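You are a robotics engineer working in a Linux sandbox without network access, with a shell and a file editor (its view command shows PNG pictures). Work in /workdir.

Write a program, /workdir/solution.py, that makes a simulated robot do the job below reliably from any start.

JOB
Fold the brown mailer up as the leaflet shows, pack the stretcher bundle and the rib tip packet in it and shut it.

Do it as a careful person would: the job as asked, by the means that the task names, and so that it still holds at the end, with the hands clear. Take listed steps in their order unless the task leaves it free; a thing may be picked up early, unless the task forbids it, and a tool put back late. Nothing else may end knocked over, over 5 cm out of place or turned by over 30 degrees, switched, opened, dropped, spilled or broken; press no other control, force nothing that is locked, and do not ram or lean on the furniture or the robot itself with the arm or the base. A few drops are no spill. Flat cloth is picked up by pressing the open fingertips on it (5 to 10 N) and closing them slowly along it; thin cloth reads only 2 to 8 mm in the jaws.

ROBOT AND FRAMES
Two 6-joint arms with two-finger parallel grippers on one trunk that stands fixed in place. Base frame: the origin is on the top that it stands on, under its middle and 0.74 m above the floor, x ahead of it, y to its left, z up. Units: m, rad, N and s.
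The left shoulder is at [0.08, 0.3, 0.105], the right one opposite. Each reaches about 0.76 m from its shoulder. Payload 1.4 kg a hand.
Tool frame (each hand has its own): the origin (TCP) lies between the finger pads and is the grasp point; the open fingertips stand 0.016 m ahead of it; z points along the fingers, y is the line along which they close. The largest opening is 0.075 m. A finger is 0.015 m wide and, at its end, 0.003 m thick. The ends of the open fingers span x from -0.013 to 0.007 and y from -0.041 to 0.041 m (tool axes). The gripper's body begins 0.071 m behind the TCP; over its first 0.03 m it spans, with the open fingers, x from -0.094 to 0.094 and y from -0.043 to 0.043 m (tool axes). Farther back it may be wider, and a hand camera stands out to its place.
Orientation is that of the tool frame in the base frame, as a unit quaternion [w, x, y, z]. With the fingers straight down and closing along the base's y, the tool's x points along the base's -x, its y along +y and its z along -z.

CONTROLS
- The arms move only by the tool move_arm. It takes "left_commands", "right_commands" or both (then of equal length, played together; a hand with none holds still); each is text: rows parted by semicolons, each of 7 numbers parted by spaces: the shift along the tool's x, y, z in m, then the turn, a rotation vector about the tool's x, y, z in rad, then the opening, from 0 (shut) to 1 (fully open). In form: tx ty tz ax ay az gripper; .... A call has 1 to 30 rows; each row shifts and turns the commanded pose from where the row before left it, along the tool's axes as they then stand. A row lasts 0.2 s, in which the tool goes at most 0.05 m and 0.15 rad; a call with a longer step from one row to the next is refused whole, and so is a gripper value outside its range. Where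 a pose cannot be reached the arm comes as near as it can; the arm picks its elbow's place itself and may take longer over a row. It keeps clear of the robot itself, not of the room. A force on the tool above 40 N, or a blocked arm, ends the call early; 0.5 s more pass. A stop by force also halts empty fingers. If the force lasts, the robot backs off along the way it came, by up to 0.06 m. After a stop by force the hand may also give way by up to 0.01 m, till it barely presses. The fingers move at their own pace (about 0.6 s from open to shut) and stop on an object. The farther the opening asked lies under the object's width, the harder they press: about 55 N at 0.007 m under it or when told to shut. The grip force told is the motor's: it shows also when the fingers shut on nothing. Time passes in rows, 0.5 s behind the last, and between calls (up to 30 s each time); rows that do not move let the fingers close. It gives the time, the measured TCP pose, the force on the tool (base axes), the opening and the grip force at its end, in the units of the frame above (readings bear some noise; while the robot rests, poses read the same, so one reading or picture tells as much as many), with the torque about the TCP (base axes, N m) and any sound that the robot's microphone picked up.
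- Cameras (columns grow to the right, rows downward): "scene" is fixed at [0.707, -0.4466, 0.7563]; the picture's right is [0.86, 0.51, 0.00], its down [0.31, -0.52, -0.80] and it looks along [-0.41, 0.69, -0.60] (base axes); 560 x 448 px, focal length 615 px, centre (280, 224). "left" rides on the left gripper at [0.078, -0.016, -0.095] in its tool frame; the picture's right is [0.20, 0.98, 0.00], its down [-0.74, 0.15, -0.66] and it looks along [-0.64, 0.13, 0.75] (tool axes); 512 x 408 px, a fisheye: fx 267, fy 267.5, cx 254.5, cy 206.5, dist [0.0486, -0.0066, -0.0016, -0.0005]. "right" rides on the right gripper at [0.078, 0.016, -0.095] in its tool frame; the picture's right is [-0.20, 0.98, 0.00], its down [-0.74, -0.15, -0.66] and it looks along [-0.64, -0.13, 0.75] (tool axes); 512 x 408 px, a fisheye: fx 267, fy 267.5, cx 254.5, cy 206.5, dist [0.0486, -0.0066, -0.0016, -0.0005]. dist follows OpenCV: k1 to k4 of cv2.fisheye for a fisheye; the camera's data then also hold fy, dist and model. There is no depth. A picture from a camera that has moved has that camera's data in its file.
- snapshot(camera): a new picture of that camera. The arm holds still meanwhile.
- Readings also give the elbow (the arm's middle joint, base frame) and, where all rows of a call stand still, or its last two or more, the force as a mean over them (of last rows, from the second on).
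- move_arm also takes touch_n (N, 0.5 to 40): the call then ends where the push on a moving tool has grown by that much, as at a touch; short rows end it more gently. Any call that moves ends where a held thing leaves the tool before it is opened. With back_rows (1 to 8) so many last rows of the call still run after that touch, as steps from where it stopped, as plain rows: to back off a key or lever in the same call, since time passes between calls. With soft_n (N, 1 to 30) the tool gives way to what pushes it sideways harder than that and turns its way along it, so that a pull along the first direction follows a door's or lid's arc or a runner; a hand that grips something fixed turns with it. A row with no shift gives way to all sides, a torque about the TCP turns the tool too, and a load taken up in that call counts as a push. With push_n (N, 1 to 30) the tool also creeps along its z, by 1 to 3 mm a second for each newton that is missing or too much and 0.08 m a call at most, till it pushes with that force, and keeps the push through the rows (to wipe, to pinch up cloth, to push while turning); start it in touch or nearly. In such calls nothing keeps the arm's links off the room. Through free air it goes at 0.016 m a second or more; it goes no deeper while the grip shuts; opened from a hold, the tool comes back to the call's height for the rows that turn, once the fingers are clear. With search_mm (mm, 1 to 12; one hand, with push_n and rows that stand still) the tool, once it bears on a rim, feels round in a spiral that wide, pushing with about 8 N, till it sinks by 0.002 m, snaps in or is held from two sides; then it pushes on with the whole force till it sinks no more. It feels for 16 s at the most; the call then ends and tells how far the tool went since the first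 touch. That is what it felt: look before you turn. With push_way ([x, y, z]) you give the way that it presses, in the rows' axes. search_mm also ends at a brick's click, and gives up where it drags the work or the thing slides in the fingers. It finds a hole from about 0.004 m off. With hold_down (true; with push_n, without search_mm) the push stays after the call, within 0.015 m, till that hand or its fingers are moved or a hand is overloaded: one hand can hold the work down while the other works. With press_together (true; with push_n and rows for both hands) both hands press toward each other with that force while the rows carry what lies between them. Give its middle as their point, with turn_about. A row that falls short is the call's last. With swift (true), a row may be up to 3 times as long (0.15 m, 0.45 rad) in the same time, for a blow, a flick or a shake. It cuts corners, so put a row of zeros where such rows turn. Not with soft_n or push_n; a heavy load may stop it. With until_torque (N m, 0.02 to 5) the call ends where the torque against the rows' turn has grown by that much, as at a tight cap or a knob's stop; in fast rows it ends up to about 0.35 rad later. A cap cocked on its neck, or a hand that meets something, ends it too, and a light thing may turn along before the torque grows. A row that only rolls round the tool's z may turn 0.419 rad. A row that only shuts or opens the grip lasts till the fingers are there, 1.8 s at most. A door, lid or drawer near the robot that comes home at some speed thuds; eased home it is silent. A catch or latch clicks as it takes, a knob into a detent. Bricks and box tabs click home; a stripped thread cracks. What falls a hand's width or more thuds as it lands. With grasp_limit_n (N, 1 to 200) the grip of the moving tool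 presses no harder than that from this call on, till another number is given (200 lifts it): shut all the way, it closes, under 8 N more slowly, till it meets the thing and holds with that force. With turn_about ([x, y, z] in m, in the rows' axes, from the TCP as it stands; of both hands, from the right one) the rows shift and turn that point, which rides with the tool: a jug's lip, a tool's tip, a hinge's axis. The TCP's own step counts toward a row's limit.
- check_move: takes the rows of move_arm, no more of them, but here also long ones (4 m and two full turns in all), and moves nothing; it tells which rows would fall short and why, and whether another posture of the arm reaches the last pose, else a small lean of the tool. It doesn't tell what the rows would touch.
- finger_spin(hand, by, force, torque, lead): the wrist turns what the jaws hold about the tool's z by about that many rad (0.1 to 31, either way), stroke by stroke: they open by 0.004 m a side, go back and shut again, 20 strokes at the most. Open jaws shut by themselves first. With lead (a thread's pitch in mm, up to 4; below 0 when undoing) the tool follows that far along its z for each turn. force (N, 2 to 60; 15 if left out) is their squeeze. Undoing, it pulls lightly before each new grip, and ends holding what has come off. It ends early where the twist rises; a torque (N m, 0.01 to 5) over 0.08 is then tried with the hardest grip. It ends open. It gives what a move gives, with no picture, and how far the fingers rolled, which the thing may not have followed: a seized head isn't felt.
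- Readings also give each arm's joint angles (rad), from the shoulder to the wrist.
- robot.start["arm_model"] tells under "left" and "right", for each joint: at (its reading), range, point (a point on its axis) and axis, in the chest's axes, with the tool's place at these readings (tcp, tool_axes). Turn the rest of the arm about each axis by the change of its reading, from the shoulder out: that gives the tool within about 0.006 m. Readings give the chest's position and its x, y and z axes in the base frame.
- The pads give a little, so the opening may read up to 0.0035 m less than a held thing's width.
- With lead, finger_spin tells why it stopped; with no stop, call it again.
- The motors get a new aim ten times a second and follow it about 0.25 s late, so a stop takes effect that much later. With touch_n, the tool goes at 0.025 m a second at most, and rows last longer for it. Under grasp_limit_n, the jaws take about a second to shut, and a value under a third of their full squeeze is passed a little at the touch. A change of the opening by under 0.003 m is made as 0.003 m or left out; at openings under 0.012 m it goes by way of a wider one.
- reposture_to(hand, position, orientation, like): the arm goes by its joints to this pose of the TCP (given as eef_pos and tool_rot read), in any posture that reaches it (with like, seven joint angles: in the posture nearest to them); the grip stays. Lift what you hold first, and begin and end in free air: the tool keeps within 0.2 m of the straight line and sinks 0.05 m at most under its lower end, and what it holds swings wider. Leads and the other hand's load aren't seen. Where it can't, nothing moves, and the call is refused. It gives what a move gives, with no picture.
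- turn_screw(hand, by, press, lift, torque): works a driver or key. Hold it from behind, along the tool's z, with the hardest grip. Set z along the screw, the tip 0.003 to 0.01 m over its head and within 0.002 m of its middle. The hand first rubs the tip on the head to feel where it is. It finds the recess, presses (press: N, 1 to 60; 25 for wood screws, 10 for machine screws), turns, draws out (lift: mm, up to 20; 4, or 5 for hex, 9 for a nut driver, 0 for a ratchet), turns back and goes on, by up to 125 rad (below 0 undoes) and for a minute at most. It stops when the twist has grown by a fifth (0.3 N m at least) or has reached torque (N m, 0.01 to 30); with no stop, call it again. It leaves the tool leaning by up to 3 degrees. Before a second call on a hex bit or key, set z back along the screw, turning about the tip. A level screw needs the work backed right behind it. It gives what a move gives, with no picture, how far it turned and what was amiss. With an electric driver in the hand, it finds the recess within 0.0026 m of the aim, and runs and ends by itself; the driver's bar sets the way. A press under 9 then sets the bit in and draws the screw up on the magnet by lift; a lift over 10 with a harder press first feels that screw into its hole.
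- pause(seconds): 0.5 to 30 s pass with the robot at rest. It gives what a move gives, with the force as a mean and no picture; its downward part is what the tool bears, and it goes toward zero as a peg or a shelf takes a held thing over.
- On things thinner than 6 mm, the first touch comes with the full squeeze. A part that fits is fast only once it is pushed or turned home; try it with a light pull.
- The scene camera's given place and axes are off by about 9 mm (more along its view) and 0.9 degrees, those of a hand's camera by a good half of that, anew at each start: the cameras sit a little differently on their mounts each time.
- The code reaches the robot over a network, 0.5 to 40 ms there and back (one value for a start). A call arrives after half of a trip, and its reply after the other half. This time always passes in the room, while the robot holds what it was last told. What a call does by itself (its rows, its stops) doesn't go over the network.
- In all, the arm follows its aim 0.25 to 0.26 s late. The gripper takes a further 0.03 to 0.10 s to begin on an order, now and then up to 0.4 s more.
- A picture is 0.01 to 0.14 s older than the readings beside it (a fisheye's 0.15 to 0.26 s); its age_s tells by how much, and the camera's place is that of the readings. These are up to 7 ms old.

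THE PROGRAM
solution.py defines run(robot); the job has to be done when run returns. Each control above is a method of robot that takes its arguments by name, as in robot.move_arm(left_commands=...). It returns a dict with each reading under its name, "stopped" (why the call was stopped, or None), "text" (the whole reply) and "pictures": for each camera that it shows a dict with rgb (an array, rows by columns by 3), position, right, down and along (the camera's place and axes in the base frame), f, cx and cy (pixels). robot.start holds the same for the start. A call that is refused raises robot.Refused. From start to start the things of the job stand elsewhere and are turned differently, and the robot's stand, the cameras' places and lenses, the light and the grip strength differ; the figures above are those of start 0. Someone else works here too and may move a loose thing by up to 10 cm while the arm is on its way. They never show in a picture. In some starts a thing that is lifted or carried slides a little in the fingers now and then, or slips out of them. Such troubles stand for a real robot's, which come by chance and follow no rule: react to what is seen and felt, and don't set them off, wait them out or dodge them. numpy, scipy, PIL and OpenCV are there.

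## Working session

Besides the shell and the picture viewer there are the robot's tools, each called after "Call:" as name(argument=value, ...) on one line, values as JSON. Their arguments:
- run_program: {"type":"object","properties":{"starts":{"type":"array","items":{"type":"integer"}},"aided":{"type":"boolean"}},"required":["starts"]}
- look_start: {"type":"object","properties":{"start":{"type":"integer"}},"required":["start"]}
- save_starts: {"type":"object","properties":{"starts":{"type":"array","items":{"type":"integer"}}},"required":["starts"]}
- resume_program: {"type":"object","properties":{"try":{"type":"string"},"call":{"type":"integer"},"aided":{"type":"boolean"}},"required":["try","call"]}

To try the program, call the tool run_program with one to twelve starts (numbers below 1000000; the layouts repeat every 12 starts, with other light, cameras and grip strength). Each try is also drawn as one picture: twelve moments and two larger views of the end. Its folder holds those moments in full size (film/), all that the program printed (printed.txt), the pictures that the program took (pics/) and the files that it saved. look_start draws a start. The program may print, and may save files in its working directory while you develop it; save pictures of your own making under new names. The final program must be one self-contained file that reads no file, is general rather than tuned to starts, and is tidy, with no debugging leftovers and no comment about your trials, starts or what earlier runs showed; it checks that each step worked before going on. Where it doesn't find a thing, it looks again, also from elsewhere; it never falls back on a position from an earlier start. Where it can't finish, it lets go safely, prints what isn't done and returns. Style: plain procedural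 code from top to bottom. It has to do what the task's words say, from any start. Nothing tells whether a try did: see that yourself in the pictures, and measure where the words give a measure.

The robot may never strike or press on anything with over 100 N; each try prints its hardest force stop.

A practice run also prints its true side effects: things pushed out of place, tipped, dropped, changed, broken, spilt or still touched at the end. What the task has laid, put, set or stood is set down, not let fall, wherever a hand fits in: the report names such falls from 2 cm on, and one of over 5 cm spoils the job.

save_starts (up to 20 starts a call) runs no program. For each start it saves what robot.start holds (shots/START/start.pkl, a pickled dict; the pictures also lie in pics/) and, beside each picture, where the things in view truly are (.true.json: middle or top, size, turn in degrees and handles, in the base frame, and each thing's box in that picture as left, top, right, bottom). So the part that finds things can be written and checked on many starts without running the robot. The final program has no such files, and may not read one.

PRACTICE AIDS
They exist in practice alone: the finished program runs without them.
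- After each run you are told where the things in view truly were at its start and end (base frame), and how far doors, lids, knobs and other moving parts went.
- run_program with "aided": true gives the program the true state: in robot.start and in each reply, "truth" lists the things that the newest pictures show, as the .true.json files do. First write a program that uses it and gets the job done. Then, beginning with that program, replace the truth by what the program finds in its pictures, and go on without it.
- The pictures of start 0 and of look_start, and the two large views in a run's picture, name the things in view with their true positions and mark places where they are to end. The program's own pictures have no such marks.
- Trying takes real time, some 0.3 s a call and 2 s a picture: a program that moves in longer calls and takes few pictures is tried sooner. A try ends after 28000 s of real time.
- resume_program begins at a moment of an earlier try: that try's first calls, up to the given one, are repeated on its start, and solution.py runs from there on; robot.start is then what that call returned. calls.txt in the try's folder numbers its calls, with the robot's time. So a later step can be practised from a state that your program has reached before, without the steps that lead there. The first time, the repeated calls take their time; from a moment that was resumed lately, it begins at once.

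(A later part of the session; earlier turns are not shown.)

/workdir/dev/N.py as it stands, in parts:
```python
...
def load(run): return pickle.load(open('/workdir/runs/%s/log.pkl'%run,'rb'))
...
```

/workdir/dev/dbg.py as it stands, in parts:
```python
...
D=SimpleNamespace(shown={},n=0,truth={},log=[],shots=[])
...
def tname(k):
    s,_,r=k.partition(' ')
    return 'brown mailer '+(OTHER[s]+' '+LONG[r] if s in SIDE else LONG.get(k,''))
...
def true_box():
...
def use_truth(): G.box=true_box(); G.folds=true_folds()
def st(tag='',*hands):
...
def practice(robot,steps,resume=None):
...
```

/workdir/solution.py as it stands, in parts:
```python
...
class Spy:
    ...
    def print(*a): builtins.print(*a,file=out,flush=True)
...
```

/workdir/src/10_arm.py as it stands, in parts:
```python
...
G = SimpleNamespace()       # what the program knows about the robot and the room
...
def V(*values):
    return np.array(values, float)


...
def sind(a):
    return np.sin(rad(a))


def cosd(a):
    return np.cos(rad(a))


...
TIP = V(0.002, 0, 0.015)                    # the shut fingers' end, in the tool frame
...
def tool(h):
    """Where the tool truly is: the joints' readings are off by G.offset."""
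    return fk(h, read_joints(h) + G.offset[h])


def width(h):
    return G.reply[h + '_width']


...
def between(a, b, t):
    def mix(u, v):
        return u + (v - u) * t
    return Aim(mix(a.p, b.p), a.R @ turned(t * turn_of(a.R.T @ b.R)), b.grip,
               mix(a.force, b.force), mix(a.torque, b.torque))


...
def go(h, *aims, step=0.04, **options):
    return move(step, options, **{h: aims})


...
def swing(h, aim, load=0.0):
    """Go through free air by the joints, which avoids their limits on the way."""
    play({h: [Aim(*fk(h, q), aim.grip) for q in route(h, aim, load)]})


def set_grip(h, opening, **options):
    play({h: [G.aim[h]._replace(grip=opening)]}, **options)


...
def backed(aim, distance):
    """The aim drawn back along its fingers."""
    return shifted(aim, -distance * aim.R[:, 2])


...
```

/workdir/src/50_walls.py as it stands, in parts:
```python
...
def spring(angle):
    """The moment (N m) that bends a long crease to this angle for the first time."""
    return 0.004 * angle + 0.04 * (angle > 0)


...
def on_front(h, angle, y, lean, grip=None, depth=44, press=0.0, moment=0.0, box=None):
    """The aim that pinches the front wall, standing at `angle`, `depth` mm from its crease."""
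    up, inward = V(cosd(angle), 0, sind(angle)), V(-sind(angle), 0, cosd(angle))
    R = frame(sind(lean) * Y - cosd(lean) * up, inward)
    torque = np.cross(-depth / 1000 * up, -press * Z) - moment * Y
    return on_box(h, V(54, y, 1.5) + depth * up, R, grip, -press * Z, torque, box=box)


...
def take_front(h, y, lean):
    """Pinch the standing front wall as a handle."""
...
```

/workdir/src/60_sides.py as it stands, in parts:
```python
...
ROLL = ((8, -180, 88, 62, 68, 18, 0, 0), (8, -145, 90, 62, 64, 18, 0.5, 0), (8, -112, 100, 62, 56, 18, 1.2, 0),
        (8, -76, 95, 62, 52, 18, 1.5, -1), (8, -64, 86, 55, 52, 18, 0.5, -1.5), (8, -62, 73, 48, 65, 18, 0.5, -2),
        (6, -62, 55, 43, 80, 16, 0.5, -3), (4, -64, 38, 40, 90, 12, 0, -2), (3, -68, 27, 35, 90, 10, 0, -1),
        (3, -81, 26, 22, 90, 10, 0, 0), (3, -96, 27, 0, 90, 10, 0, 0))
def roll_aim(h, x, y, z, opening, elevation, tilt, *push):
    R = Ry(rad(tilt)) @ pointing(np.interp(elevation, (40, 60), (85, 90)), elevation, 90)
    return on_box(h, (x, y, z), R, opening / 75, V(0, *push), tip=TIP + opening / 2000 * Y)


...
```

Call:
run_program(starts=[14,18], aided=true)

```text
start 14: the program ran to its end; ended at 429 s after 199 calls; force stops 0; side effects: spares box right back ear is still touched; picture: runs/070_start14/film.png
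truly, at the start (base frame, m): brown mailer middle [0.21, 0.158, 0.002], turned 59.0 degrees; stretcher bundle middle [0.123, 0.602, 0.018], turned 104.0 degrees; brown mailer inside top [0.206, 0.161, 0.003], turned 59.0 degrees; rib tip packet middle [0.154, 0.462, 0.019], turned 15.0 degrees; brown mailer right inner wall middle [0.314, 0.331, 0.002], turned to 0.0 degrees (shut 90.0, open 0.0); brown mailer right front ear middle [0.344, 0.219, 0.002], turned to -0.0 degrees (shut 90.0, open 0.0); brown mailer right wall top middle [0.296, 0.302, 0.002], turned to 0.0 degrees (shut 90.0, open 0.0); brown mailer right outer wall middle [0.278, 0.272, 0.002], turned to -0.0 degrees (shut 90.0, open 0.0); brown mailer right back ear middle [0.2, 0.306, 0.002], turned to 0.0 degrees (shut 90.0, open 0.0); brown mailer front wall middle [0.283, 0.114, 0.002], turned to 0.0 degrees (shut 90.0, open 0.0); brown mailer back wall middle [0.136, 0.203, 0.002], turned to -0.0 degrees (shut 90.0, open 0.0); brown mailer right lid wing middle [0.123, 0.343, 0.002], turned to 0.0 degrees (shut 90.0, open 0.0); brown mailer left front ear middle [0.219, 0.011, 0.002], turned to -0.0 degrees (shut 90.0, open 0.0); brown mailer lid middle [0.065, 0.246, 0.002], turned to -0.0 degrees (shut 90.0, open 0.0); brown mailer left outer wall middle [0.141, 0.045, 0.002], turned to -0.0 degrees (shut 90.0, open 0.0); goods board middle [0.133, 0.558, 0.005], turned 12.0 degrees
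truly, at the end (base frame, m): brown mailer middle [0.293, 0.025, 0.002], turned 60.0 degrees; stretcher bundle middle [0.123, 0.602, 0.018], turned 104.0 degrees; brown mailer inside top [0.29, 0.027, 0.003], turned 60.0 degrees; rib tip packet middle [0.154, 0.462, 0.019], turned 15.0 degrees; brown mailer right back ear middle [0.305, 0.159, 0.031], turned to -1.6 degrees (shut 90.0, open 0.0); brown mailer left inner wall middle [0.237, -0.071, 0.07], turned to 69.3 degrees (shut 90.0, open 0.0); brown mailer left wall top middle [0.222, -0.095, 0.054], turned to 36.4 degrees (shut 90.0, open 0.0); brown mailer right lid wing middle [0.293, 0.156, 0.116], turned to 1.2 degrees (shut 90.0, open 0.0); brown mailer left lid wing middle [0.178, -0.038, 0.116], turned to 1.3 degrees (shut 90.0, open 0.0); brown mailer right outer wall middle [0.36, 0.14, 0.002], turned to 0.2 degrees (shut 90.0, open 0.0); brown mailer left front ear middle [0.276, -0.077, 0.036], turned to 90.5 degrees (shut 90.0, open 0.0); brown mailer left back ear middle [0.214, -0.044, 0.034], turned to 84.4 degrees (shut 90.0, open 0.0); brown mailer left outer wall middle [0.232, -0.079, 0.026], turned to 51.5 degrees (shut 90.0, open 0.0); brown mailer right wall top middle [0.378, 0.17, 0.002], turned to 1.1 degrees (shut 90.0, open 0.0); brown mailer right inner wall middle [0.395, 0.199, 0.003], turned to 1.1 degrees (shut 90.0, open 0.0); brown mailer lid middle [0.235, 0.06, 0.116], turned to -1.5 degrees (shut 90.0, open 0.0)
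truly, parts that move: brown mailer right inner wall turns from 90 (shut) to 0 (open) degrees: 0 at the start, 0 to 4.1 on the way, 1.1 at the end; brown mailer right front ear turns from 90 (shut) to 0 (open) degrees: -0 at the start, -12.6 to 0.1 on the way, -4.5 at the end; brown mailer right wall top turns from 90 (shut) to 0 (open) degrees: 0 at the start, 0 to 7.7 on the way, 1.1 at the end; brown mailer right outer wall turns from 90 (shut) to 0 (open) degrees: -0 at the start, -0.6 to 13.1 on the way, 0.2 at the end; brown mailer right back ear turns from 90 (shut) to 0 (open) degrees: 0 at the start, -1.6 to 5.5 on the way, -1.6 at the end; brown mailer front wall turns from 90 (shut) to 0 (open) degrees: 0 at the start, -2.8 to 144 on the way, 91.2 at the end; brown mailer back wall turns from 90 (shut) to 0 (open) degrees: -0 at the start, -0.2 to 142.7 on the way, 84 at the end; brown mailer right lid wing turns from 90 (shut) to 0 (open) degrees: 0 at the start, 0 to 1.3 on the way, 1.2 at the end
FAILED in first_side: Failed('the side wall did not click home') 199

start 18: the program ran to its end; ended at 404 s after 186 calls; force stops 0; side effects: spares box right back ear is still touched; picture: runs/070_start18/film.png
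truly, at the start (base frame, m): brown mailer middle [0.213, 0.127, 0.002], turned 96.0 degrees; stretcher bundle middle [0.155, 0.599, 0.018], turned 43.0 degrees; brown mailer inside top [0.209, 0.126, 0.003], turned 96.0 degrees; rib tip packet middle [0.048, 0.504, 0.019], turned -46.0 degrees; brown mailer right front ear middle [0.284, 0.257, 0.002], turned to -0.0 degrees (shut 90.0, open 0.0); brown mailer front wall middle [0.298, 0.136, 0.002], turned to 0.0 degrees (shut 90.0, open 0.0); brown mailer right outer wall middle [0.199, 0.258, 0.002], turned to -0.0 degrees (shut 90.0, open 0.0); brown mailer right wall top middle [0.195, 0.293, 0.002], turned to 0.0 degrees (shut 90.0, open 0.0); brown mailer right inner wall middle [0.191, 0.327, 0.002], turned to 0.0 degrees (shut 90.0, open 0.0); brown mailer left inner wall middle [0.235, -0.074, 0.002], turned to 0.0 degrees (shut 90.0, open 0.0); brown mailer right back ear middle [0.116, 0.238, 0.002], turned to 0.0 degrees (shut 90.0, open 0.0); brown mailer left front ear middle [0.31, 0.015, 0.002], turned to -0.0 degrees (shut 90.0, open 0.0); brown mailer left wall top middle [0.232, -0.04, 0.002], turned to 0.0 degrees (shut 90.0, open 0.0); brown mailer back wall middle [0.128, 0.117, 0.002], turned to -0.0 degrees (shut 90.0, open 0.0); brown mailer left outer wall middle [0.228, -0.005, 0.002], turned to -0.0 degrees (shut 90.0, open 0.0); brown mailer right lid wing middle [0.032, 0.22, 0.002], turned to 0.0 degrees (shut 90.0, open 0.0)
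truly, at the end (base frame, m): brown mailer middle [0.287, 0.028, 0.002], turned 66.0 degrees; stretcher bundle middle [0.155, 0.599, 0.018], turned 43.0 degrees; brown mailer inside top [0.283, 0.03, 0.003], turned 66.0 degrees; rib tip packet middle [0.048, 0.504, 0.019], turned -46.0 degrees; brown mailer right back ear middle [0.284, 0.162, 0.031], turned to -1.0 degrees (shut 90.0, open 0.0); brown mailer left inner wall middle [0.242, -0.073, 0.069], turned to 68.9 degrees (shut 90.0, open 0.0); brown mailer left wall top middle [0.23, -0.1, 0.054], turned to 38.5 degrees (shut 90.0, open 0.0); brown mailer right lid wing middle [0.273, 0.158, 0.117], turned to -1.3 degrees (shut 90.0, open 0.0); brown mailer left lid wing middle [0.181, -0.048, 0.117], turned to -0.4 degrees (shut 90.0, open 0.0); brown mailer right outer wall middle [0.341, 0.149, 0.002], turned to 0.5 degrees (shut 90.0, open 0.0); brown mailer left front ear middle [0.281, -0.075, 0.036], turned to 91.1 degrees (shut 90.0, open 0.0); brown mailer left back ear middle [0.217, -0.048, 0.034], turned to 88.0 degrees (shut 90.0, open 0.0); brown mailer right wall top middle [0.355, 0.181, 0.002], turned to 1.1 degrees (shut 90.0, open 0.0); brown mailer left outer wall middle [0.238, -0.082, 0.026], turned to 51.6 degrees (shut 90.0, open 0.0); brown mailer right inner wall middle [0.369, 0.212, 0.004], turned to 1.1 degrees (shut 90.0, open 0.0); brown mailer lid middle [0.227, 0.055, 0.116], turned to -1.4 degrees (shut 90.0, open 0.0)
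truly, parts that move: brown mailer right front ear turns from 90 (shut) to 0 (open) degrees: -0 at the start, -13.3 to 0.1 on the way, -5.3 at the end; brown mailer front wall turns from 90 (shut) to 0 (open) degrees: 0 at the start, -2 to 144.2 on the way, 87.6 at the end; brown mailer right outer wall turns from 90 (shut) to 0 (open) degrees: -0 at the start, -0.5 to 7.5 on the way, 0.5 at the end; brown mailer right wall top turns from 90 (shut) to 0 (open) degrees: 0 at the start, 0 to 7.2 on the way, 1.1 at the end; brown mailer right inner wall turns from 90 (shut) to 0 (open) degrees: 0 at the start, 0 to 6.3 on the way, 1.1 at the end; brown mailer left inner wall turns from 90 (shut) to 0 (open) degrees: 0 at the start, 0 to 120.8 on the way, 68.9 at the end; brown mailer right back ear turns from 90 (shut) to 0 (open) degrees: 0 at the start, -2.3 to 1.4 on the way, -1 at the end; brown mailer left front ear turns from 90 (shut) to 0 (open) degrees: -0 at the start, -13.3 to 172 on the way, 91.1 at the end
FAILED in first_side: Failed('the side wall did not click home') 186
```

```bash
cd /workdir; grep -v "drag box\|pressed" runs/070_start14/log.txt | cut -c1-190 | head -90
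```

```text
47 == calibrate done box 210,158,0 th -31 |
   est err mm [-11.9   3.8   0. ] deg [0.  0.  1.7]
edge 0.35 right [[-1.8, 0.6, 1.1, 2.4, 0.2, -1.5], [2.3, 0.3, 0.5, -1.9, -0.2, -3.5]]
47 == info done box 198,162,0 th -31 |
52 == find_goods done box 198,162,0 th -31 |
drag 0.114 17.2
drag 0.065 13.2
drag 0.022 4.8
drag 0.012 2.8
drag 0.004 1.1
100 == drag_to_edge done box 307,141,0 th -48 |
103 at edge box 307,141,0 th -48 | | r tip [82 73  7] err [2 0 5] 1deg w34.0
104 pinched box 307,141,10 th -47 pitch -1 roll -2 |fw=-3 | r tip [82 73 -2] err [2 1 5] 1deg w2.4
105 fold box 306,141,0 th -48 |fw=38 | r tip [75 74 19] err [ 2  0 -2] 2deg w2.4
106 fold box 304,134,0 th -14 |fw=98 | r tip [44 74 34] err [17  0  2] 3deg w2.4
107 fold box 290,134,5 th -4 pitch -5 roll 0 |fw=144 bw=4 Lfe=-13 Rfe=-13 | r tip [22 71 19] err [ 9 -3  7] 2deg w2.7
   see: err [3 4 0] [0 0 3] Lfe+4 Rfe+4
112 == fold_front done box 279,139,0 th -2 |fw=77 Lfe=-4 Rfe=-4?
116 front taken box 280,140,0 th -3 | | l tip [62 -2 37] err [2 3 6] 1deg w2.7
117 raised box 311,144,53 th 9 pitch 1 roll -22 |fw=80 Lfe=-11 Lbe=5 Low=13 Lwt=6 Liw=4 | l tip [63  2 40] err [ 2  2 -1] 2deg w2.4
   see: err [-3 12 -9] [0 0 2] Lfe+6 Lbe-4 Low+3 Lwt-6 Liw-4
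   tight route right -4 [[113.0, 44.0], [24.0, -57.0]]
122 at ear box 313,146,52 th 9 pitch 1 roll -22 | | r tip [ -94 -111   -2] err [-2  0 -4] 1deg w37.4
123 pinched box 314,147,51 th 9 pitch 1 roll -22 | | r tip [ -94 -112    0] err [-1  0 -3] 1deg w2.0
124 down box 296,135,7 th 8 pitch 5 roll 2 |fw=88 bw=46 Lfe=-5 | r tip [ -80 -112   32] err [ 3  5 11] 2deg w2.0 | l tip [57 -3 36] err [7 9 7] 2deg w2.4
128 alone box 293,129,0 th 8 |fw=77 bw=52 | r tip [ -77 -113   33] err [ 1 -1  2] 1deg w2.0
129 fold box 295,131,5 th 7 pitch 0 roll 2 |bw=97 Rbe=-2 Row=3 | r tip [ -45 -112   42] err [7 1 5] 2deg w2.0
130 fold box 301,128,4 th 2 pitch 5 roll -0 |bw=143 Rbe=-11 Rlw=-6 | r tip [ -14 -109   28] err [10  3 14] 4deg w2.4
   see: err [-2  5  0] [0 0 3] bw+4 Lfe-6 Lbe+7 Low+13 Lwt+5 Liw+3
136 == tilt_and_back done box 290,130,0 th 4 |fw=77 bw=74 Lfe=-5 Rfe=-4?
140 front taken box 292,131,0 th 3 | | l tip [62 45 36] err [4 2 5] 0deg w2.7
   see: err [4 3 0] [0 0 3] 
145 at ear box 268,93,0 th 8 |fw=82 | r tip [  83 -131   35] err [2 2 6] 1deg w0.0
146 ear box 267,93,0 th 8 |Rfe=98 | r tip [ 27 -94  32] err [2 7 4] 2deg w0.0
147 ear box 272,91,0 th 10 |bw=72 Rfe=172 | r tip [ 59 -58  41] err [14  5 13] 5deg w0.0
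   see: err [4 3 0] [0 0 2] Rfe-5
152 at ear box 272,91,0 th 10 |Rfe=90 | r tip [ -87 -135   22] err [-3 -2 -1] 0deg w0.0
153 ear box 271,91,0 th 10 |bw=82 Rbe=90 | r tip [ -29 -100   27] err [-2  1  4] 1deg w0.0
154 ear box 269,92,0 th 9 |bw=43 Rbe=172 | r tip [-68 -70  26] err [-17  -3   2] 5deg w0.0
   see: err [5 1 0] [0 0 2] bw+3 Rbe-4
   see: err [4 2 0] [0 0 2] bw+3
159 == first_ears done box 269,90,0 th 8 |fw=83 bw=55 Lfe=-5 Rfe=90 Rbe=89
162 rolled box 267,93,37 th 6 pitch -0 roll -14 |Low=3 Lwt=8 Liw=3 | l tip [62 46 38] err [ 3 -2  4] 1deg w2.7
164 level box 265,97,0 th 6 |fw=80 Row=9 Rwt=8 Riw=7 | r tip [  17 -203   17] err [ 1  1 -1] 0deg w0.0 | l tip [61 45 35] err [0 7 4] 1deg w2.7
166 up box 265,95,0 th 6 |fw=87 Rbe=91 Row=90 Rwt=15 Riw=13 | r tip [  10 -104   77] err [-2  0  3] 1deg w61.9
167 curl box 265,94,0 th 6 |bw=57 Rbe=94 Rwt=53 | r tip [ 10 -88  66] err [-2  0  3] 1deg w49.6
   see: err [4 6 0] [0 0 3] fw-5 Row-4
170 == first_flap done box 265,94,0 th 6 |fw=87 bw=57 Lfe=-5 Rfe=90 Rbe=89 Row=48 Rwt=27?
   see: err [7 4 0] [0 0 2] fw+4
179 at ear box 280,35,0 th -27 |fw=77 bw=61 | l tip [-69 120  31] err [1 5 1] 1deg w37.4
181 square box 282,31,0 th -29 |bw=84 | l tip [-63 119  33] err [ 0  3 -2] 2deg w2.0
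   see: err [8 5 0] [0 0 3] 
182 == square_back done box 282,31,0 th -29 |fw=77 bw=84 Lfe=-5 Rfe=90 Rbe=88 Row=47? Rwt=27?
185 over box 282,31,0 th -28 |Row=90 Rwt=34 | r tip [  2 -97  80] err [3 4 3] 1deg w61.5
186 rolled in box 282,30,0 th -30 |Rwt=65 Riw=114 | r tip [  3 -91  36] err [-1  4  9] 1deg w8.8
187 squeezed box 282,30,0 th -30 | | r tip [  3 -92  36] err [-1  3  9] 2deg w8.5
189 rubbed box 282,30,0 th -30 |fw=79 Rwt=57 Riw=121 | r tip [  7 -93  16] err [  3   2 -11] 1deg w9.5
191 eased box 282,30,0 th -30 |Rwt=54 | r tip [  7 -92  18] err [ 3  4 -9] 1deg w11.6
192 opened box 282,29,0 th -30 |Rwt=51 Riw=119 | r tip [  7 -91  18] err [ 3  3 -9] 1deg w22.8
195 touch box 281,29,0 th -30 |l=-2 Row=50 Rwt=39 Riw=78 | r tip [  8 -90  68] err [-1  3  7] 1deg w0.0
196 press box 281,29,0 th -30 |Rfe=118 Row=61 | r tip [ 10 -77  63] err [ 0 15  0] 3deg w0.0
197 press box 281,29,0 th -30 |fw=87 Rfe=147 Row=69 | r tip [  9 -69  59] err [ 0 22 -4] 5deg w0.0
198 press box 281,29,0 th -30 |fw=91 Rfe=157 Row=71 | r tip [  9 -68  55] err [ 0 23 -8] 5deg w0.0
Traceback (most recent call last):
  File "solution.py", line 1622, in practice
    D.tag=getattr(step,'__name__',''); step()
                                       ~~~~^^
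  File "solution.py", line 1202, in first_side
    lock_side(h)
    ~~~~~~~~~^^^
  File "solution.py", line 1143, in lock_side
    raise Failed('the side wall did not click home')
<run_path>.Failed: the side wall did not click home

199 FAILED box 281,29,0 th -30 |fw=91? bw=84? Lfe=-4? Lbe=-2 Rfe=90 Rbe=84 Row=52 Rwt=36 Riw=69 | l tip [-62 121  33] err [ 3  4 -2] 2deg w2.0 | r tip [  6 -93  91] err [-3  0 -4] 1deg w0.0
```

```bash
cd /workdir && grep -A40 "square_back done" runs/070_start18/log.txt | cut -c1-190 | head -18; grep "see" runs/070_start18/log.txt; grep -v "see" runs/045_start5/printed.txt | cut -c1-220 | head -20
```

```text
169 == square_back done box 283,27,3 th -25 |fw=78 bw=85 Lfe=-5 Lbe=-2 Rfe=91 Rbe=88 Row=48? Rwt=30?
172 over box 284,27,2 th -25 |Rbe=90 Row=90 Rwt=37 | r tip [  4 -98  81] err [3 1 2] 1deg w62.3
173 rolled in box 282,28,0 th -25 |Lbe=-2 Rwt=68 Riw=112 | r tip [  4 -98  38] err [-1 -2  7] 1deg w8.7
174 squeezed box 282,28,0 th -25 | | r tip [  4 -98  38] err [-1 -2  7] 1deg w8.7
176 rubbed box 283,28,0 th -25 |fw=80 Rwt=61 Riw=119 | r tip [   6 -100   21] err [  2  -4 -10] 2deg w9.0
178 eased box 283,27,0 th -25 |Rwt=58 Riw=121 | r tip [  4 -99  24] err [ 1 -4 -7] 1deg w9.3
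179 opened box 283,27,0 th -25 |Rwt=54 Riw=114 | r tip [  5 -98  24] err [ 1 -3 -7] 1deg w22.3
182 touch box 285,27,0 th -24 |Rfe=87 Rbe=88 Row=50 Rwt=41 Riw=76 | r tip [  3 -97  69] err [-2  1  4] 0deg w0.0
183 press box 285,27,0 th -24 |Rfe=115 Row=60 | r tip [  4 -86  63] err [-1 12 -4] 3deg w0.0
184 press box 285,27,0 th -24 |Rfe=124 Row=64 | r tip [  4 -83  61] err [-1 15 -6] 3deg w0.0
185 press box 285,27,0 th -24 |fw=88 Rfe=145 Row=70 | r tip [  3 -78  56] err [ -1  20 -11] 4deg w0.0
Traceback (most recent call last):
  File "solution.py", line 1622, in practice
    D.tag=getattr(step,'__name__',''); step()
                                       ~~~~^^
  File "solution.py", line 1202, in first_side
    lock_side(h)
    ~~~~~~~~~^^^
181 squeezed box 259,27,0 th -28 |fw=81 bw=85 Lfe=-6? Lbe=-2 Rfe=90 Rbe=90 Row=90 Rwt=29? Riw=112 | r tip [  7 -96  38] err [-1 -1  8] 1deg w8.8
183 rubbed box 260,27,0 th -27 |fw=82 bw=85 Lfe=-6? Lbe=-2 Rfe=90 Rbe=90 Row=90 Rwt=29? Riw=103 | r tip [  7 -99  23] err [ 1 -4 -7] 1deg w9.1
185 eased box 260,27,0 th -27 |fw=82 bw=85 Lfe=-6? Rfe=90 Rbe=90 Row=90 Rwt=29? Riw=105 | r tip [  7 -96  25] err [ 2 -1 -4] 1deg w10.5
186 opened box 261,27,0 th -27 |fw=82 bw=85 Lfe=-6? Rfe=90 Rbe=90 Row=90 Rwt=29? Riw=105 | r tip [  7 -97  25] err [ 2 -1 -5] 1deg w22.4
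189 touch box 261,27,0 th -27 |fw=82 bw=85? l=-2? Lfe=-6 Rfe=90 Rbe=90 Row=90 Rwt=29? Riw=105 | r tip [  9 -97  66] err [0 2 3] 1deg w0.0
190 press box 261,27,0 th -27 |fw=82 bw=85? l=-2? Lfe=-6 Rfe=90 Rbe=89 Row=90 Rwt=29? Riw=100 | r tip [ 10 -97  64] err [ 0  2 -2] 1deg w0.0
  ! 191 heard click, click
191 press box 261,27,0 th -27 |fw=83 bw=85? l=-2? Lfe=-6 Rfe=90 Rbe=89 Row=90 Rwt=29? Riw=98 | r tip [ 10 -98  62] err [ 1  1 -4] 1deg w0.0
True
193 == close done box 261,27,2 th -27 |fw=83? bw=85? Lfe=-6 Rfe=90 Rbe=90 Row=90 Rwt=83 Riw=97
```

```bash
cd /workdir && ls -la --time-style=full-iso runs/070_start14/{solution.py,log.pkl,film.png} runs/070_start18/{solution.py,log.pkl,film.png} | cut -c30-; cat > dev/tab.py <<'E'
import pickle,sys,numpy as np
def show(run,lo,hi,side='left',hand='right'):
    L=pickle.load(open('/workdir/runs/%s/log.pkl'%run,'rb'))['log']; print(run)
    for e in L:
        if lo<=e['n']<=hi:
            T=e['truth']; g=lambda k:T['brown mailer %s %s'%(side,k)]; r=e['r']
            o,t,i=(g(k)['now'] for k in('outer wall','wall top','inner wall')); old=g('wall top')['n']<e['n']
            c=lambda a:np.array([np.cos(np.radians(a)),np.sin(np.radians(a))])
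            p=np.array([100.7,1.5])+63*c(o)+7*c(o+t)+60.3*c(o+t+i)
            print(e['n'],'o%.1f t%.1f%s i%.1f'%(o,t,'?'*old,i),'edge Y%.1f z%.1f'%tuple(p),'ears %.0f %.0f'%(g('front ear')['now'],g('back ear')['now']),'fw %.1f bw %.1f'%(T['brown mailer front wall']['now'],T['brown mailer back wall']['now']),'w%.1f g%.0f'%(1000*r[hand+'_width'],r[hand+'_gripper_force']),'Fz',r[hand+'_contact_force'][2],r.get('heard',''))
if __name__=='__main__': show(sys.argv[1],int(sys.argv[2]),int(sys.argv[3]),*sys.argv[4:])
E
python3 dev/tab.py 070_start14 186 192; python3 dev/tab.py 070_start18 173 179; python3 dev/tab.py 045_start5 180 191;  python3 dev/tab.py 049_start5 231 238 right left; python3 dev/tab.py 035_start5 180 191
```

```text
5277 1970-01-01 00:00:00.000000000 +0000 runs/070_start14/film.png
7981 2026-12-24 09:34:51.521481188 +0000 runs/070_start14/log.pkl
0691 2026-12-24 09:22:13.497515230 +0000 runs/070_start14/solution.py
2097 1970-01-01 00:00:00.000000000 +0000 runs/070_start18/film.png
1160 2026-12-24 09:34:14.525482849 +0000 runs/070_start18/log.pkl
0691 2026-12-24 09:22:14.337465205 +0000 runs/070_start18/solution.py
070_start14
186 o90.0 t64.6 i114.2 edge Y93.1 z7.2 ears 90 90 fw 78.0 bw 84.5 w8.8 g49 Fz 4.0 
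187 o90.0 t64.0 i115.7 edge Y94.1 z7.3 ears 90 90 fw 78.3 bw 84.5 w8.5 g59 Fz 7.5 
188 o90.1 t62.0 i114.1 edge Y90.4 z7.6 ears 90 90 fw 78.7 bw 84.5 w10.2 g15 Fz 6.5 
189 o90.4 t57.4 i121.2 edge Y93.3 z7.9 ears 90 90 fw 79.1 bw 84.5 w9.5 g11 Fz 22.7 
190 o90.4 t57.6 i121.1 edge Y93.4 z7.9 ears 90 90 fw 79.3 bw 84.5 w9.2 g10 Fz 3.2 
191 o90.4 t54.3 i121.3 edge Y90.3 z8.4 ears 90 90 fw 79.4 bw 84.5 w11.6 g8 Fz 4.6 
192 o90.1 t51.0 i118.6 edge Y84.4 z9.6 ears 90 90 fw 79.5 bw 84.5 w22.8 g0 Fz 2.2 
070_start18
173 o89.9 t67.8 i112.1 edge Y94.1 z6.9 ears 90 90 fw 78.7 bw 84.8 w8.7 g51 Fz 5.6 
174 o89.9 t67.5 i112.5 edge Y94.2 z6.9 ears 90 90 fw 79.1 bw 84.8 w8.7 g50 Fz 5.0 
175 o90.0 t65.6 i113.1 edge Y93.0 z7.1 ears 90 90 fw 79.5 bw 84.8 w9.3 g16 Fz 5.0 
176 o90.4 t60.8 i118.8 edge Y94.1 z7.6 ears 90 90 fw 79.9 bw 84.8 w9.0 g11 Fz 25.0 
177 o90.4 t60.6 i119.0 edge Y94.1 z7.6 ears 90 90 fw 80.0 bw 84.8 w9.0 g10 Fz 4.4 
178 o90.4 t58.5 i120.8 edge Y94.0 z7.8 ears 90 90 fw 80.1 bw 84.8 w9.3 g9 Fz 0.6 
179 o89.8 t54.5 i114.3 edge Y83.3 z9.5 ears 90 90 fw 80.1 bw 84.8 w22.3 g0 Fz 0.6 
045_start5
180 o90.1 t29.0? i111.8 edge Y59.2 z23.8 ears 90 90 fw 81.2 bw 84.7 w8.8 g43 Fz 3.0 
181 o90.1 t29.0? i112.0 edge Y59.3 z23.7 ears 90 90 fw 81.4 bw 84.7 w8.8 g42 Fz 5.9 
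182 o90.2 t29.0? i112.0 edge Y59.3 z23.6 ears 90 90 fw 81.5 bw 84.7 w8.8 g16 Fz 6.0 
183 o90.2 t29.0? i102.7 edge Y52.2 z30.3 ears 90 90 fw 82.4 bw 84.6 w9.1 g14 Fz 26.8 
184 o90.2 t29.0? i102.7 edge Y52.2 z30.3 ears 90 90 fw 82.4 bw 84.7 w9.1 g13 Fz 5.8 
185 o90.0 t29.0? i105.3 edge Y54.2 z28.5 ears 90 90 fw 82.1 bw 84.6 w10.5 g1 Fz 5.8 
186 o89.7 t29.0? i105.4 edge Y54.4 z28.7 ears 90 90 fw 82.0 bw 84.6 w22.4 g0 Fz 5.3 
187 o89.7 t29.0? i105.4 edge Y54.4 z28.7 ears 90 90 fw 82.0 bw 84.6 w22.4 g0 Fz -2.8 
188 o89.7 t29.0? i105.4 edge Y54.4 z28.7 ears 90 90 fw 82.0 bw 84.6 w0.0 g36 Fz 2.1 
189 o89.7 t29.0? i105.4 edge Y54.4 z28.7 ears 90 90 fw 82.0 bw 84.6 w0.0 g36 Fz 0.9 
190 o89.6 t29.0? i100.0 edge Y50.7 z33.0 ears 90 89 fw 82.3 bw 84.6 w0.0 g36 Fz 17.7 
191 o89.6 t29.0? i97.5 edge Y49.1 z35.1 ears 90 89 fw 82.6 bw 84.6 w0.0 g36 Fz 25.3 click, click
049_start5
231 o89.9 t71.3 i108.8 edge Y94.2 z6.5 ears 90 90 fw 90.2 bw 86.8 w9.1 g16 Fz 3.2 
232 o89.7 t81.5 i98.8 edge Y94.1 z5.3 ears 90 90 fw 89.8 bw 87.0 w9.5 g15 Fz 29.8 click, click
233 o89.7 t81.5 i98.8 edge Y94.1 z5.3 ears 90 90 fw 89.7 bw 87.0 w9.1 g15 Fz 12.7 
234 o89.6 t81.7 i98.3 edge Y93.8 z5.3 ears 90 90 fw 89.4 bw 87.5 w10.1 g0 Fz 9.1 
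235 o89.6 t81.6 i97.7 edge Y93.1 z5.3 ears 90 90 fw 89.2 bw 87.6 w22.4 g0 Fz 8.8 
236 o89.6 t81.6 i97.7 edge Y93.1 z5.3 ears 90 90 fw 89.3 bw 88.9 w22.4 g0 Fz -2.0 
237 o89.6 t81.6 i97.7 edge Y93.1 z5.3 ears 90 90 fw 89.3 bw 88.9 w0.0 g38 Fz 0.9 
238 o89.6 t81.6 i97.7 edge Y93.1 z5.3 ears 90 90 fw 89.3 bw 89.0 w0.0 g37 Fz 6.2 
035_start5
180 o90.2 t29.0? i83.9 edge Y41.6 z47.0 ears 93 90 fw 81.2 bw 84.6 w22.7 g2 Fz 4.2 
181 o90.3 t29.0? i111.8 edge Y59.1 z23.7 ears 90 90 fw 81.5 bw 84.7 w8.4 g52 Fz 2.7 
182 o90.3 t29.0? i111.8 edge Y59.1 z23.7 ears 90 90 fw 81.5 bw 84.7 w8.4 g53 Fz 3.2 
183 o90.3 t29.0? i111.9 edge Y59.2 z23.6 ears 90 90 fw 81.6 bw 84.7 w9.1 g14 Fz 2.1 
184 o90.3 t29.0? i111.9 edge Y59.2 z23.6 ears 90 90 fw 81.6 bw 84.7 w9.1 g14 Fz 12.3 
185 o90.2 t29.0? i110.5 edge Y58.1 z24.6 ears 90 90 fw 81.7 bw 84.7 w9.1 g14 Fz 19.7 
186 o90.2 t29.0? i109.2 edge Y57.0 z25.5 ears 90 90 fw 81.8 bw 84.7 w9.1 g14 Fz 22.0 
187 o90.0 t29.0? i108.4 edge Y56.5 z26.2 ears 90 90 fw 81.9 bw 84.7 w9.1 g14 Fz 25.8 
189 o90.0 t71.7 i108.4 edge Y94.2 z6.4 ears 90 90 fw 81.9 bw 84.7 w9.1 g14 Fz -1.2 
190 o89.9 t70.5 i108.5 edge Y93.1 z6.6 ears 90 90 fw 81.9 bw 84.7 w37.1 g0 Fz 0.1 
```

```bash
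cd /workdir; ls runs/070_start18/*.pkl; grep -n "fold box\|fold_front done" runs/070_start18/log.txt | cut -c1-200; grep -n "fw=14\|bw=14\|fw=15" runs/02[1-6]_start5/printed.txt | cut -c1-220 | head; cat > dev/x1.py <<'E'
def fine(tag,h):
    g=lambda k:D.truth[tname(k)]['now']
    o,t,i=(g(h+' '+k) for k in('outer','top','inner')); c=lambda a:V(cosd(a),sind(a)); p=V(100.7,1.5)+63*c(o)+7*c(o+t)+60.3*c(o+t+i)
    P,R=tool(h); cc,B=true_box()
    print(D.n,tag,'o%.1f t%.1f%s i%.1f edge %.1f %.1f'%(o,t,'?'*(D.truth[tname(h+' top')]['n']<D.n),i,*p),'fw %.1f bw %.1f'%(g('front'),g('back')),'ears %.0f %.0f'%(g(h+' front ear'),g(h+' back ear')),'tip',(1000*B.T@(P+R@TIP-cc)).round().astype(int),'w%.1f g%.0f Fz%.0f'%(1000*width(h),G.reply[h+'_gripper_force'],G.reply[h+'_contact_force'][2]))
def overfold():
    h='right'; G.held=G.folds['front']
    take_front(h,60,38)
    for extra,hold in ((0,25),(0.5,0),(1.0,0)):
        go(h, *(on_front(h, a, 60, 38, press=2 + spring(a) / 0.1, moment=spring(a)) for a in range(85,146,10)), step=0.02)
        st('at',h)
        if extra: go(h, on_front(h, 146, 60, 38, press=2+spring(146)/0.1+extra/0.035, moment=spring(146)),step=0.01); st('hard',h)
        if hold: G.reply=G.robot.pause(seconds=hold); st('held',h)
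        print(D.truth[tname('front')]['now'])
        go(h, *(on_front(h, a, 60, 38, press=(a - 80) / 10, moment=(a - 85) / 100) for a in range(145, 84, -10)), step=0.02)
        set_grip(h,0.5); print('rest',D.truth[tname('front')]['now']); use_truth(); go(h,on_front(h,G.folds['front'],60,38)); set_grip(h,0)
def slow_roll():
    h='right'; way=[roll_aim(h,*p) for p in ROLL]
    swing(h, backed(way[0], 0.03)); go(h,*way[:4],step=0.013); fine('over',h)
    for a,b in zip(way[3:],way[4:]):
        for t in (0.5,1): go(h,between(a,b,t)._replace(grip=a.grip+(b.grip-a.grip)*t),step=0.01); fine('roll',h)
    aim=G.aim[h]; set_grip(h,0,grasp_limit_n=13); fine('13',h)
    for f in (5,10,15,20,25,30): go(h,aim._replace(force=-f*Z),step=0.005); fine('rub %d'%f,h)
def run(robot):
    if robot.start['time_s']<300: practice(robot,[overfold],'070_start18/s99')
    else: practice(robot,[slow_roll],'070_start18/s169')
E
dev/mk dev/x1.py
```

```text
runs/070_start18/log.pkl
runs/070_start18/s123.pkl
runs/070_start18/s146.pkl
runs/070_start18/s157.pkl
runs/070_start18/s169.pkl
runs/070_start18/s46.pkl
runs/070_start18/s51.pkl
runs/070_start18/s87.pkl
runs/070_start18/s99.pkl
31:92 fold box 318,146,0 th -45 |fw=38 | r tip [81 63 19] err [ 2 -1 -3] 2deg w2.5
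32:93 fold box 317,139,0 th -11 |fw=99 | r tip [45 65 35] err [23  0  3] 4deg w2.5
33:94 fold box 296,139,5 th -1 pitch -5 roll 0 |fw=144 bw=5 Lfe=-13 Rfe=-13 | r tip [19 64 21] err [ 8 -4  9] 3deg w2.8
35:99 == fold_front done box 280,144,0 th 2 |fw=78 Lfe=-5 Rfe=-5?
43:116 fold box 293,130,0 th 5 |bw=98 Rbe=5 Rlw=4 | r tip [ -49 -114   38] err [-4  2  1] 2deg w2.2
44:117 fold box 294,133,6 th 10 pitch 5 roll 1 |bw=143 l=-2 Rbe=-13 Rlw=-8 | r tip [ -28 -113   21] err [5 1 8] 5deg w2.2
runs/021_start5/printed.txt:41:102 fold box 290,143,5 th -4 tilt 4 |fw=145 bw=4 Lfe=-16 Rfe=-16 | r tip [11 64 30] err [13 -7 13] 4deg w2.8
runs/024_start5/printed.txt:12:126 fold box 274,130,4 th 8 pitch 9 roll 1 |fw=80 bw=142 l=-2 Lfe=-6? Lwt=6? Rfe=-6 Rbe=-13 Rlw=-8 | r tip [ -26 -110   22] err [2 2 8] 2deg w2.1
```

Call:
resume_program(try="070_start18", call=99, aided=true)

```text
start 18: the program ran to its end; ended at 274 s after 11 calls; force stops 0; side effects: spares box front is still touched; picture: runs/071_start18/film.png
truly, at the start (base frame, m): brown mailer middle [0.213, 0.127, 0.002], turned 96.0 degrees; stretcher bundle middle [0.155, 0.599, 0.018], turned 43.0 degrees; brown mailer inside top [0.209, 0.126, 0.003], turned 96.0 degrees; rib tip packet middle [0.048, 0.504, 0.019], turned -46.0 degrees; brown mailer right front ear middle [0.284, 0.257, 0.002], turned to -0.0 degrees (shut 90.0, open 0.0); brown mailer front wall middle [0.298, 0.136, 0.002], turned to 0.0 degrees (shut 90.0, open 0.0); brown mailer right outer wall middle [0.199, 0.258, 0.002], turned to -0.0 degrees (shut 90.0, open 0.0); brown mailer right wall top middle [0.195, 0.293, 0.002], turned to 0.0 degrees (shut 90.0, open 0.0); brown mailer right inner wall middle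 [0.191, 0.327, 0.002], turned to 0.0 degrees (shut 90.0, open 0.0); brown mailer left inner wall middle [0.235, -0.074, 0.002], turned to 0.0 degrees (shut 90.0, open 0.0); brown mailer right back ear middle [0.116, 0.238, 0.002], turned to 0.0 degrees (shut 90.0, open 0.0); brown mailer left front ear middle [0.31, 0.015, 0.002], turned to -0.0 degrees (shut 90.0, open 0.0); brown mailer left wall top middle [0.232, -0.04, 0.002], turned to 0.0 degrees (shut 90.0, open 0.0); brown mailer back wall middle [0.128, 0.117, 0.002], turned to -0.0 degrees (shut 90.0, open 0.0); brown mailer left outer wall middle [0.228, -0.005, 0.002], turned to -0.0 degrees (shut 90.0, open 0.0); brown mailer right lid wing middle [0.032, 0.22, 0.002], turned to 0.0 degrees (shut 90.0, open 0.0)
truly, at the end (base frame, m): brown mailer middle [0.294, 0.153, 0.003], turned 96.0 degrees; stretcher bundle middle [0.155, 0.599, 0.018], turned 43.0 degrees; brown mailer inside top [0.29, 0.152, 0.004], turned 96.0 degrees; rib tip packet middle [0.048, 0.504, 0.019], turned -46.0 degrees; brown mailer front wall middle [0.322, 0.156, 0.021], turned to 144.2 degrees (shut 90.0, open 0.0); brown mailer right front ear middle [0.314, 0.275, 0.027], turned to -19.8 degrees (shut 90.0, open 0.0); brown mailer right outer wall middle [0.279, 0.284, 0.003], turned to 0.5 degrees (shut 90.0, open 0.0); brown mailer right wall top middle [0.275, 0.319, 0.003], turned to 0.0 degrees (shut 90.0, open 0.0); brown mailer back wall middle [0.209, 0.143, 0.002], turned to 1.1 degrees (shut 90.0, open 0.0); brown mailer right back ear middle [0.197, 0.264, 0.002], turned to 1.1 degrees (shut 90.0, open 0.0); brown mailer right inner wall middle [0.272, 0.353, 0.003], turned to 0.0 degrees (shut 90.0, open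 0.0); goods board middle [0.121, 0.569, 0.005], turned -49.0 degrees; brown mailer left front ear middle [0.341, 0.037, 0.027], turned to -19.8 degrees (shut 90.0, open 0.0); brown mailer right lid wing middle [0.113, 0.246, 0.002], turned to 1.1 degrees (shut 90.0, open 0.0); brown mailer lid middle [0.125, 0.134, 0.002], turned to 0.0 degrees (shut 90.0, open 0.0); brown mailer left outer wall middle [0.308, 0.021, 0.003], turned to 0.2 degrees (shut 90.0, open 0.0)
truly, parts that move: brown mailer right front ear turns from 90 (shut) to 0 (open) degrees: -0 at the start, -19.9 to 0.1 on the way, -19.8 at the end; brown mailer front wall turns from 90 (shut) to 0 (open) degrees: 0 at the start, -2 to 144.9 on the way, 144.2 at the end; brown mailer right outer wall turns from 90 (shut) to 0 (open) degrees: -0 at the start, -0.5 to 0.7 on the way, 0.5 at the end; brown mailer right wall top turns from 90 (shut) to 0 (open) degrees: 0 at the start, 0 to 0 on the way, 0 at the end; brown mailer right inner wall turns from 90 (shut) to 0 (open) degrees: 0 at the start, 0 to 0 on the way, 0 at the end; brown mailer left inner wall turns from 90 (shut) to 0 (open) degrees: 0 at the start, 0 to 0.2 on the way, 0.1 at the end; brown mailer right back ear turns from 90 (shut) to 0 (open) degrees: 0 at the start, 0 to 1.3 on the way, 1.1 at the end; brown mailer left front ear turns from 90 (shut) to 0 (open) degrees: -0 at the start, -19.9 to -0 on the way, -19.8 at the end
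FAILED in overfold: Failed('a move ended early: stopped in row 3 (right hand): the arm was blocked; the commanded pose is now the measured one') 110
```

Call:
resume_program(try="070_start18", call=169, aided=true)

```text
start 18: the program ran to its end; ended at 401 s after 23 calls; force stops 0; side effects: spares box right back ear is still touched; spares box left side is still touched; spares box left inner is still touched; spares box front is still touched; picture: runs/072_start18/film.png
truly, at the start (base frame, m): brown mailer middle [0.213, 0.127, 0.002], turned 96.0 degrees; stretcher bundle middle [0.155, 0.599, 0.018], turned 43.0 degrees; brown mailer inside top [0.209, 0.126, 0.003], turned 96.0 degrees; rib tip packet middle [0.048, 0.504, 0.019], turned -46.0 degrees; brown mailer right front ear middle [0.284, 0.257, 0.002], turned to -0.0 degrees (shut 90.0, open 0.0); brown mailer front wall middle [0.298, 0.136, 0.002], turned to 0.0 degrees (shut 90.0, open 0.0); brown mailer right outer wall middle [0.199, 0.258, 0.002], turned to -0.0 degrees (shut 90.0, open 0.0); brown mailer right wall top middle [0.195, 0.293, 0.002], turned to 0.0 degrees (shut 90.0, open 0.0); brown mailer right inner wall middle [0.191, 0.327, 0.002], turned to 0.0 degrees (shut 90.0, open 0.0); brown mailer left inner wall middle [0.235, -0.074, 0.002], turned to 0.0 degrees (shut 90.0, open 0.0); brown mailer right back ear middle [0.116, 0.238, 0.002], turned to 0.0 degrees (shut 90.0, open 0.0); brown mailer left front ear middle [0.31, 0.015, 0.002], turned to -0.0 degrees (shut 90.0, open 0.0); brown mailer left wall top middle [0.232, -0.04, 0.002], turned to 0.0 degrees (shut 90.0, open 0.0); brown mailer back wall middle [0.128, 0.117, 0.002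], turned to -0.0 degrees (shut 90.0, open 0.0); brown mailer left outer wall middle [0.228, -0.005, 0.002], turned to -0.0 degrees (shut 90.0, open 0.0); brown mailer right lid wing middle [0.032, 0.22, 0.002], turned to 0.0 degrees (shut 90.0, open 0.0)
truly, at the end (base frame, m): brown mailer middle [0.284, 0.031, 0.002], turned 64.0 degrees; stretcher bundle middle [0.155, 0.599, 0.018], turned 43.0 degrees; brown mailer inside top [0.281, 0.032, 0.003], turned 64.0 degrees; rib tip packet middle [0.048, 0.504, 0.019], turned -46.0 degrees; brown mailer left inner wall middle [0.243, -0.054, 0.037], turned to 117.2 degrees (shut 90.0, open 0.0); brown mailer left outer wall middle [0.241, -0.06, 0.033], turned to 90.3 degrees (shut 90.0, open 0.0); brown mailer right back ear middle [0.285, 0.165, 0.031], turned to -2.7 degrees (shut 90.0, open 0.0); brown mailer left wall top middle [0.242, -0.057, 0.066], turned to 62.5 degrees (shut 90.0, open 0.0); brown mailer left back ear middle [0.212, -0.043, 0.034], turned to 89.9 degrees (shut 90.0, open 0.0); brown mailer right lid wing middle [0.274, 0.161, 0.117], turned to -1.2 degrees (shut 90.0, open 0.0); brown mailer right outer wall middle [0.342, 0.15, 0.002], turned to 0.8 degrees (shut 90.0, open 0.0); brown mailer right wall top middle [0.357, 0.181, 0.003], turned to 1.2 degrees (shut 90.0, open 0.0); brown mailer right inner wall middle [0.372, 0.212, 0.004], turned to 1.2 degrees (shut 90.0, open 0.0); brown mailer front wall middle [0.338, 0.005, 0.032], turned to 80.9 degrees (shut 90.0, open 0.0); brown mailer left lid wing middle [0.176, -0.042, 0.117], turned to -0.4 degrees (shut 90.0, open 0.0); brown mailer back wall middle [0.233, 0.055, 0.033], turned to 84.5 degrees (shut 90.0, open 0.0)
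truly, parts that move: brown mailer right front ear turns from 90 (shut) to 0 (open) degrees: -0 at the start, -7 to -0 on the way, -5.1 at the end; brown mailer front wall turns from 90 (shut) to 0 (open) degrees: 0 at the start, 0 to 88.8 on the way, 80.9 at the end; brown mailer right outer wall turns from 90 (shut) to 0 (open) degrees: -0 at the start, -0 to 7.5 on the way, 0.8 at the end; brown mailer right wall top turns from 90 (shut) to 0 (open) degrees: 0 at the start, 0 to 7.2 on the way, 1.2 at the end; brown mailer right inner wall turns from 90 (shut) to 0 (open) degrees: 0 at the start, 0 to 6.3 on the way, 1.2 at the end; brown mailer left inner wall turns from 90 (shut) to 0 (open) degrees: 0 at the start, 0 to 118.1 on the way, 117.2 at the end; brown mailer right back ear turns from 90 (shut) to 0 (open) degrees: 0 at the start, -3.3 to 1.4 on the way, -2.7 at the end; brown mailer left front ear turns from 90 (shut) to 0 (open) degrees: -0 at the start, -5.3 to 172 on the way, 89.9 at the end
all done 192
```

```bash
cd /workdir; cut -c1-200 runs/071_start18/log.txt runs/072_start18/log.txt
```

```text
102 front taken box 280,143,0 th 3 |fw=78 Lfe=-5 Rfe=-5 | r tip [63 68 39] err [1 0 7] 1deg w2.5
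103 at box 287,150,0 th 4 |fw=143 Lfe=-10 Rfe=-10 | r tip [22 64 24] err [-2  3  4] 2deg w2.8
104 held box 287,150,0 th 4 |fw=145 Lfe=-19 Rfe=-19 | r tip [21 64 22] err [-3  3  3] 1deg w2.5
144.9
rest 86.2
109 at box 291,151,0 th 6 |Lfe=-13 Rfe=-13 | r tip [21 67 23] err [-2  3  4] 2deg w2.5
  ! 110 stopped stopped in row 3 (right hand): the arm was blocked; the commanded pose is now the measured one
                        ~~~~^^
  File "solution.py", line 1653, in overfold
    if extra: go(h, on_front(h, 146, 60, 38, press=2+spring(146)/0.1+extra/0.035, moment=spring(146)),step=0.01); st('hard',h)
              ~~^^^^^^^^^^^^^^^^^^^^^^^^^^^^^^^^^^^^^^^^^^^^^^^^^^^^^^^^^^^^^^^^^^^^^^^^^^^^^^^^^^^^^^^^^^^^^^^^
  File "solution.py", line 258, in go
    return move(step, options, **{h: aims})
  File "solution.py", line 254, in move
    return play(tracks, **options)
  File "solution.py", line 239, in play
    raise Failed('a move ended early: %s' % trouble)
<run_path>.Failed: a move ended early: stopped in row 3 (right hand): the arm was blocked; the commanded pose is now the measured one

110 FAILED box 292,152,2 th 6 pitch -1 roll 0 |fw=144 Lfe=-20 Rfe=-20 | l tip [-10 372 114] err [0 0 0] 0deg w0.0 | r tip [21 67 25] err [0 0 0] 0deg w2.5
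171 over o90.4 t29.7? i2.8 edge 64.0 121.2 fw 77.8 bw 84.3 ears 91 90 tip [   7 -102   79] w62.3 g0 Fz1
172 roll o90.3 t29.7? i6.1 edge 61.3 119.3 fw 77.8 bw 84.3 ears 91 90 tip [  6 -96  75] w58.3 g0 Fz2
173 roll o90.4 t29.7? i7.7 edge 59.8 118.2 fw 77.8 bw 84.3 ears 93 90 tip [  5 -91  69] w55.5 g1 Fz1
174 roll o90.5 t29.7? i11.0 edge 56.9 115.9 fw 77.9 bw 84.3 ears 94 91 tip [  6 -89  65] w51.5 g0 Fz1
175 roll o90.5 t29.7? i12.4 edge 55.8 114.9 fw 78.0 bw 84.3 ears 96 92 tip [  8 -88  64] w48.4 g0 Fz0
176 roll o90.5 t29.7? i21.0 edge 49.6 108.3 fw 78.3 bw 84.3 ears 98 91 tip [  9 -86  58] w45.3 g0 Fz2
177 roll o90.8 t29.7? i31.7 edge 42.9 98.6 fw 78.6 bw 84.3 ears 100 96 tip [  9 -83  53] w42.5 g0 Fz2
178 roll o90.8 t29.7? i46.7 edge 37.5 83.9 fw 78.6 bw 84.3 ears 98 96 tip [  7 -82  46] w42.5 g1 Fz2
179 roll o90.5 t29.7? i58.7 edge 36.3 71.7 fw 78.6 bw 84.3 ears 96 92 tip [  7 -84  41] w39.4 g0 Fz2
180 roll o90.5 t29.7? i66.2 edge 36.7 63.8 fw 78.6 bw 84.3 ears 96 92 tip [  7 -85  38] w36.6 g1 Fz4
181 roll o90.5 t29.7? i75.9 edge 38.7 53.8 fw 78.7 bw 84.4 ears 95 92 tip [  7 -86  32] w34.1 g2 Fz4
182 roll o90.4 t29.7? i87.1 edge 43.1 43.0 fw 78.9 bw 84.4 ears 94 91 tip [  7 -90  31] w27.3 g2 Fz3
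183 roll o90.5 t29.7? i97.4 edge 48.9 33.8 fw 79.0 bw 84.4 ears 93 92 tip [  8 -93  31] w20.8 g3 Fz3
184 roll o90.2 t29.7? i110.8 edge 58.8 23.9 fw 79.3 bw 84.4 ears 91 90 tip [  7 -97  31] w12.7 g9 Fz3
185 roll o90.3 t29.7? i118.0 edge 64.9 19.4 fw 79.9 bw 84.4 ears 90 90 tip [  6 -98  31] w8.4 g50 Fz3
186 13 o90.3 t29.7? i118.1 edge 65.0 19.4 fw 80.3 bw 84.4 ears 90 90 tip [  6 -98  31] w8.7 g17 Fz3
187 rub 5 o90.4 t29.7? i118.0 edge 64.9 19.4 fw 80.5 bw 84.4 ears 90 90 tip [  7 -99  29] w8.7 g15 Fz7
188 rub 10 o90.4 t29.7? i117.9 edge 64.8 19.4 fw 80.7 bw 84.4 ears 90 90 tip [  8 -99  29] w8.7 g16 Fz11
189 rub 15 o90.4 t29.7? i117.9 edge 64.8 19.4 fw 80.8 bw 84.4 ears 90 90 tip [  8 -99  29] w8.7 g16 Fz15
190 rub 20 o90.4 t29.7? i117.8 edge 64.7 19.5 fw 80.8 bw 84.4 ears 90 90 tip [  9 -99  28] w8.7 g16 Fz18
191 rub 25 o90.4 t29.7? i117.4 edge 64.4 19.7 fw 80.9 bw 84.5 ears 90 90 tip [   9 -100   24] w9.0 g14 Fz21
192 rub 30 o90.3 t29.7? i117.2 edge 64.2 19.9 fw 80.9 bw 84.5 ears 90 90 tip [   9 -100   23] w9.0 g14 Fz24
192 == slow_roll done box 282,30,0 th -26 |fw=81 bw=84 Lfe=-5? Lbe=-3 Rfe=90 Rbe=90 Row=90 Rwt=30? Riw=117
```

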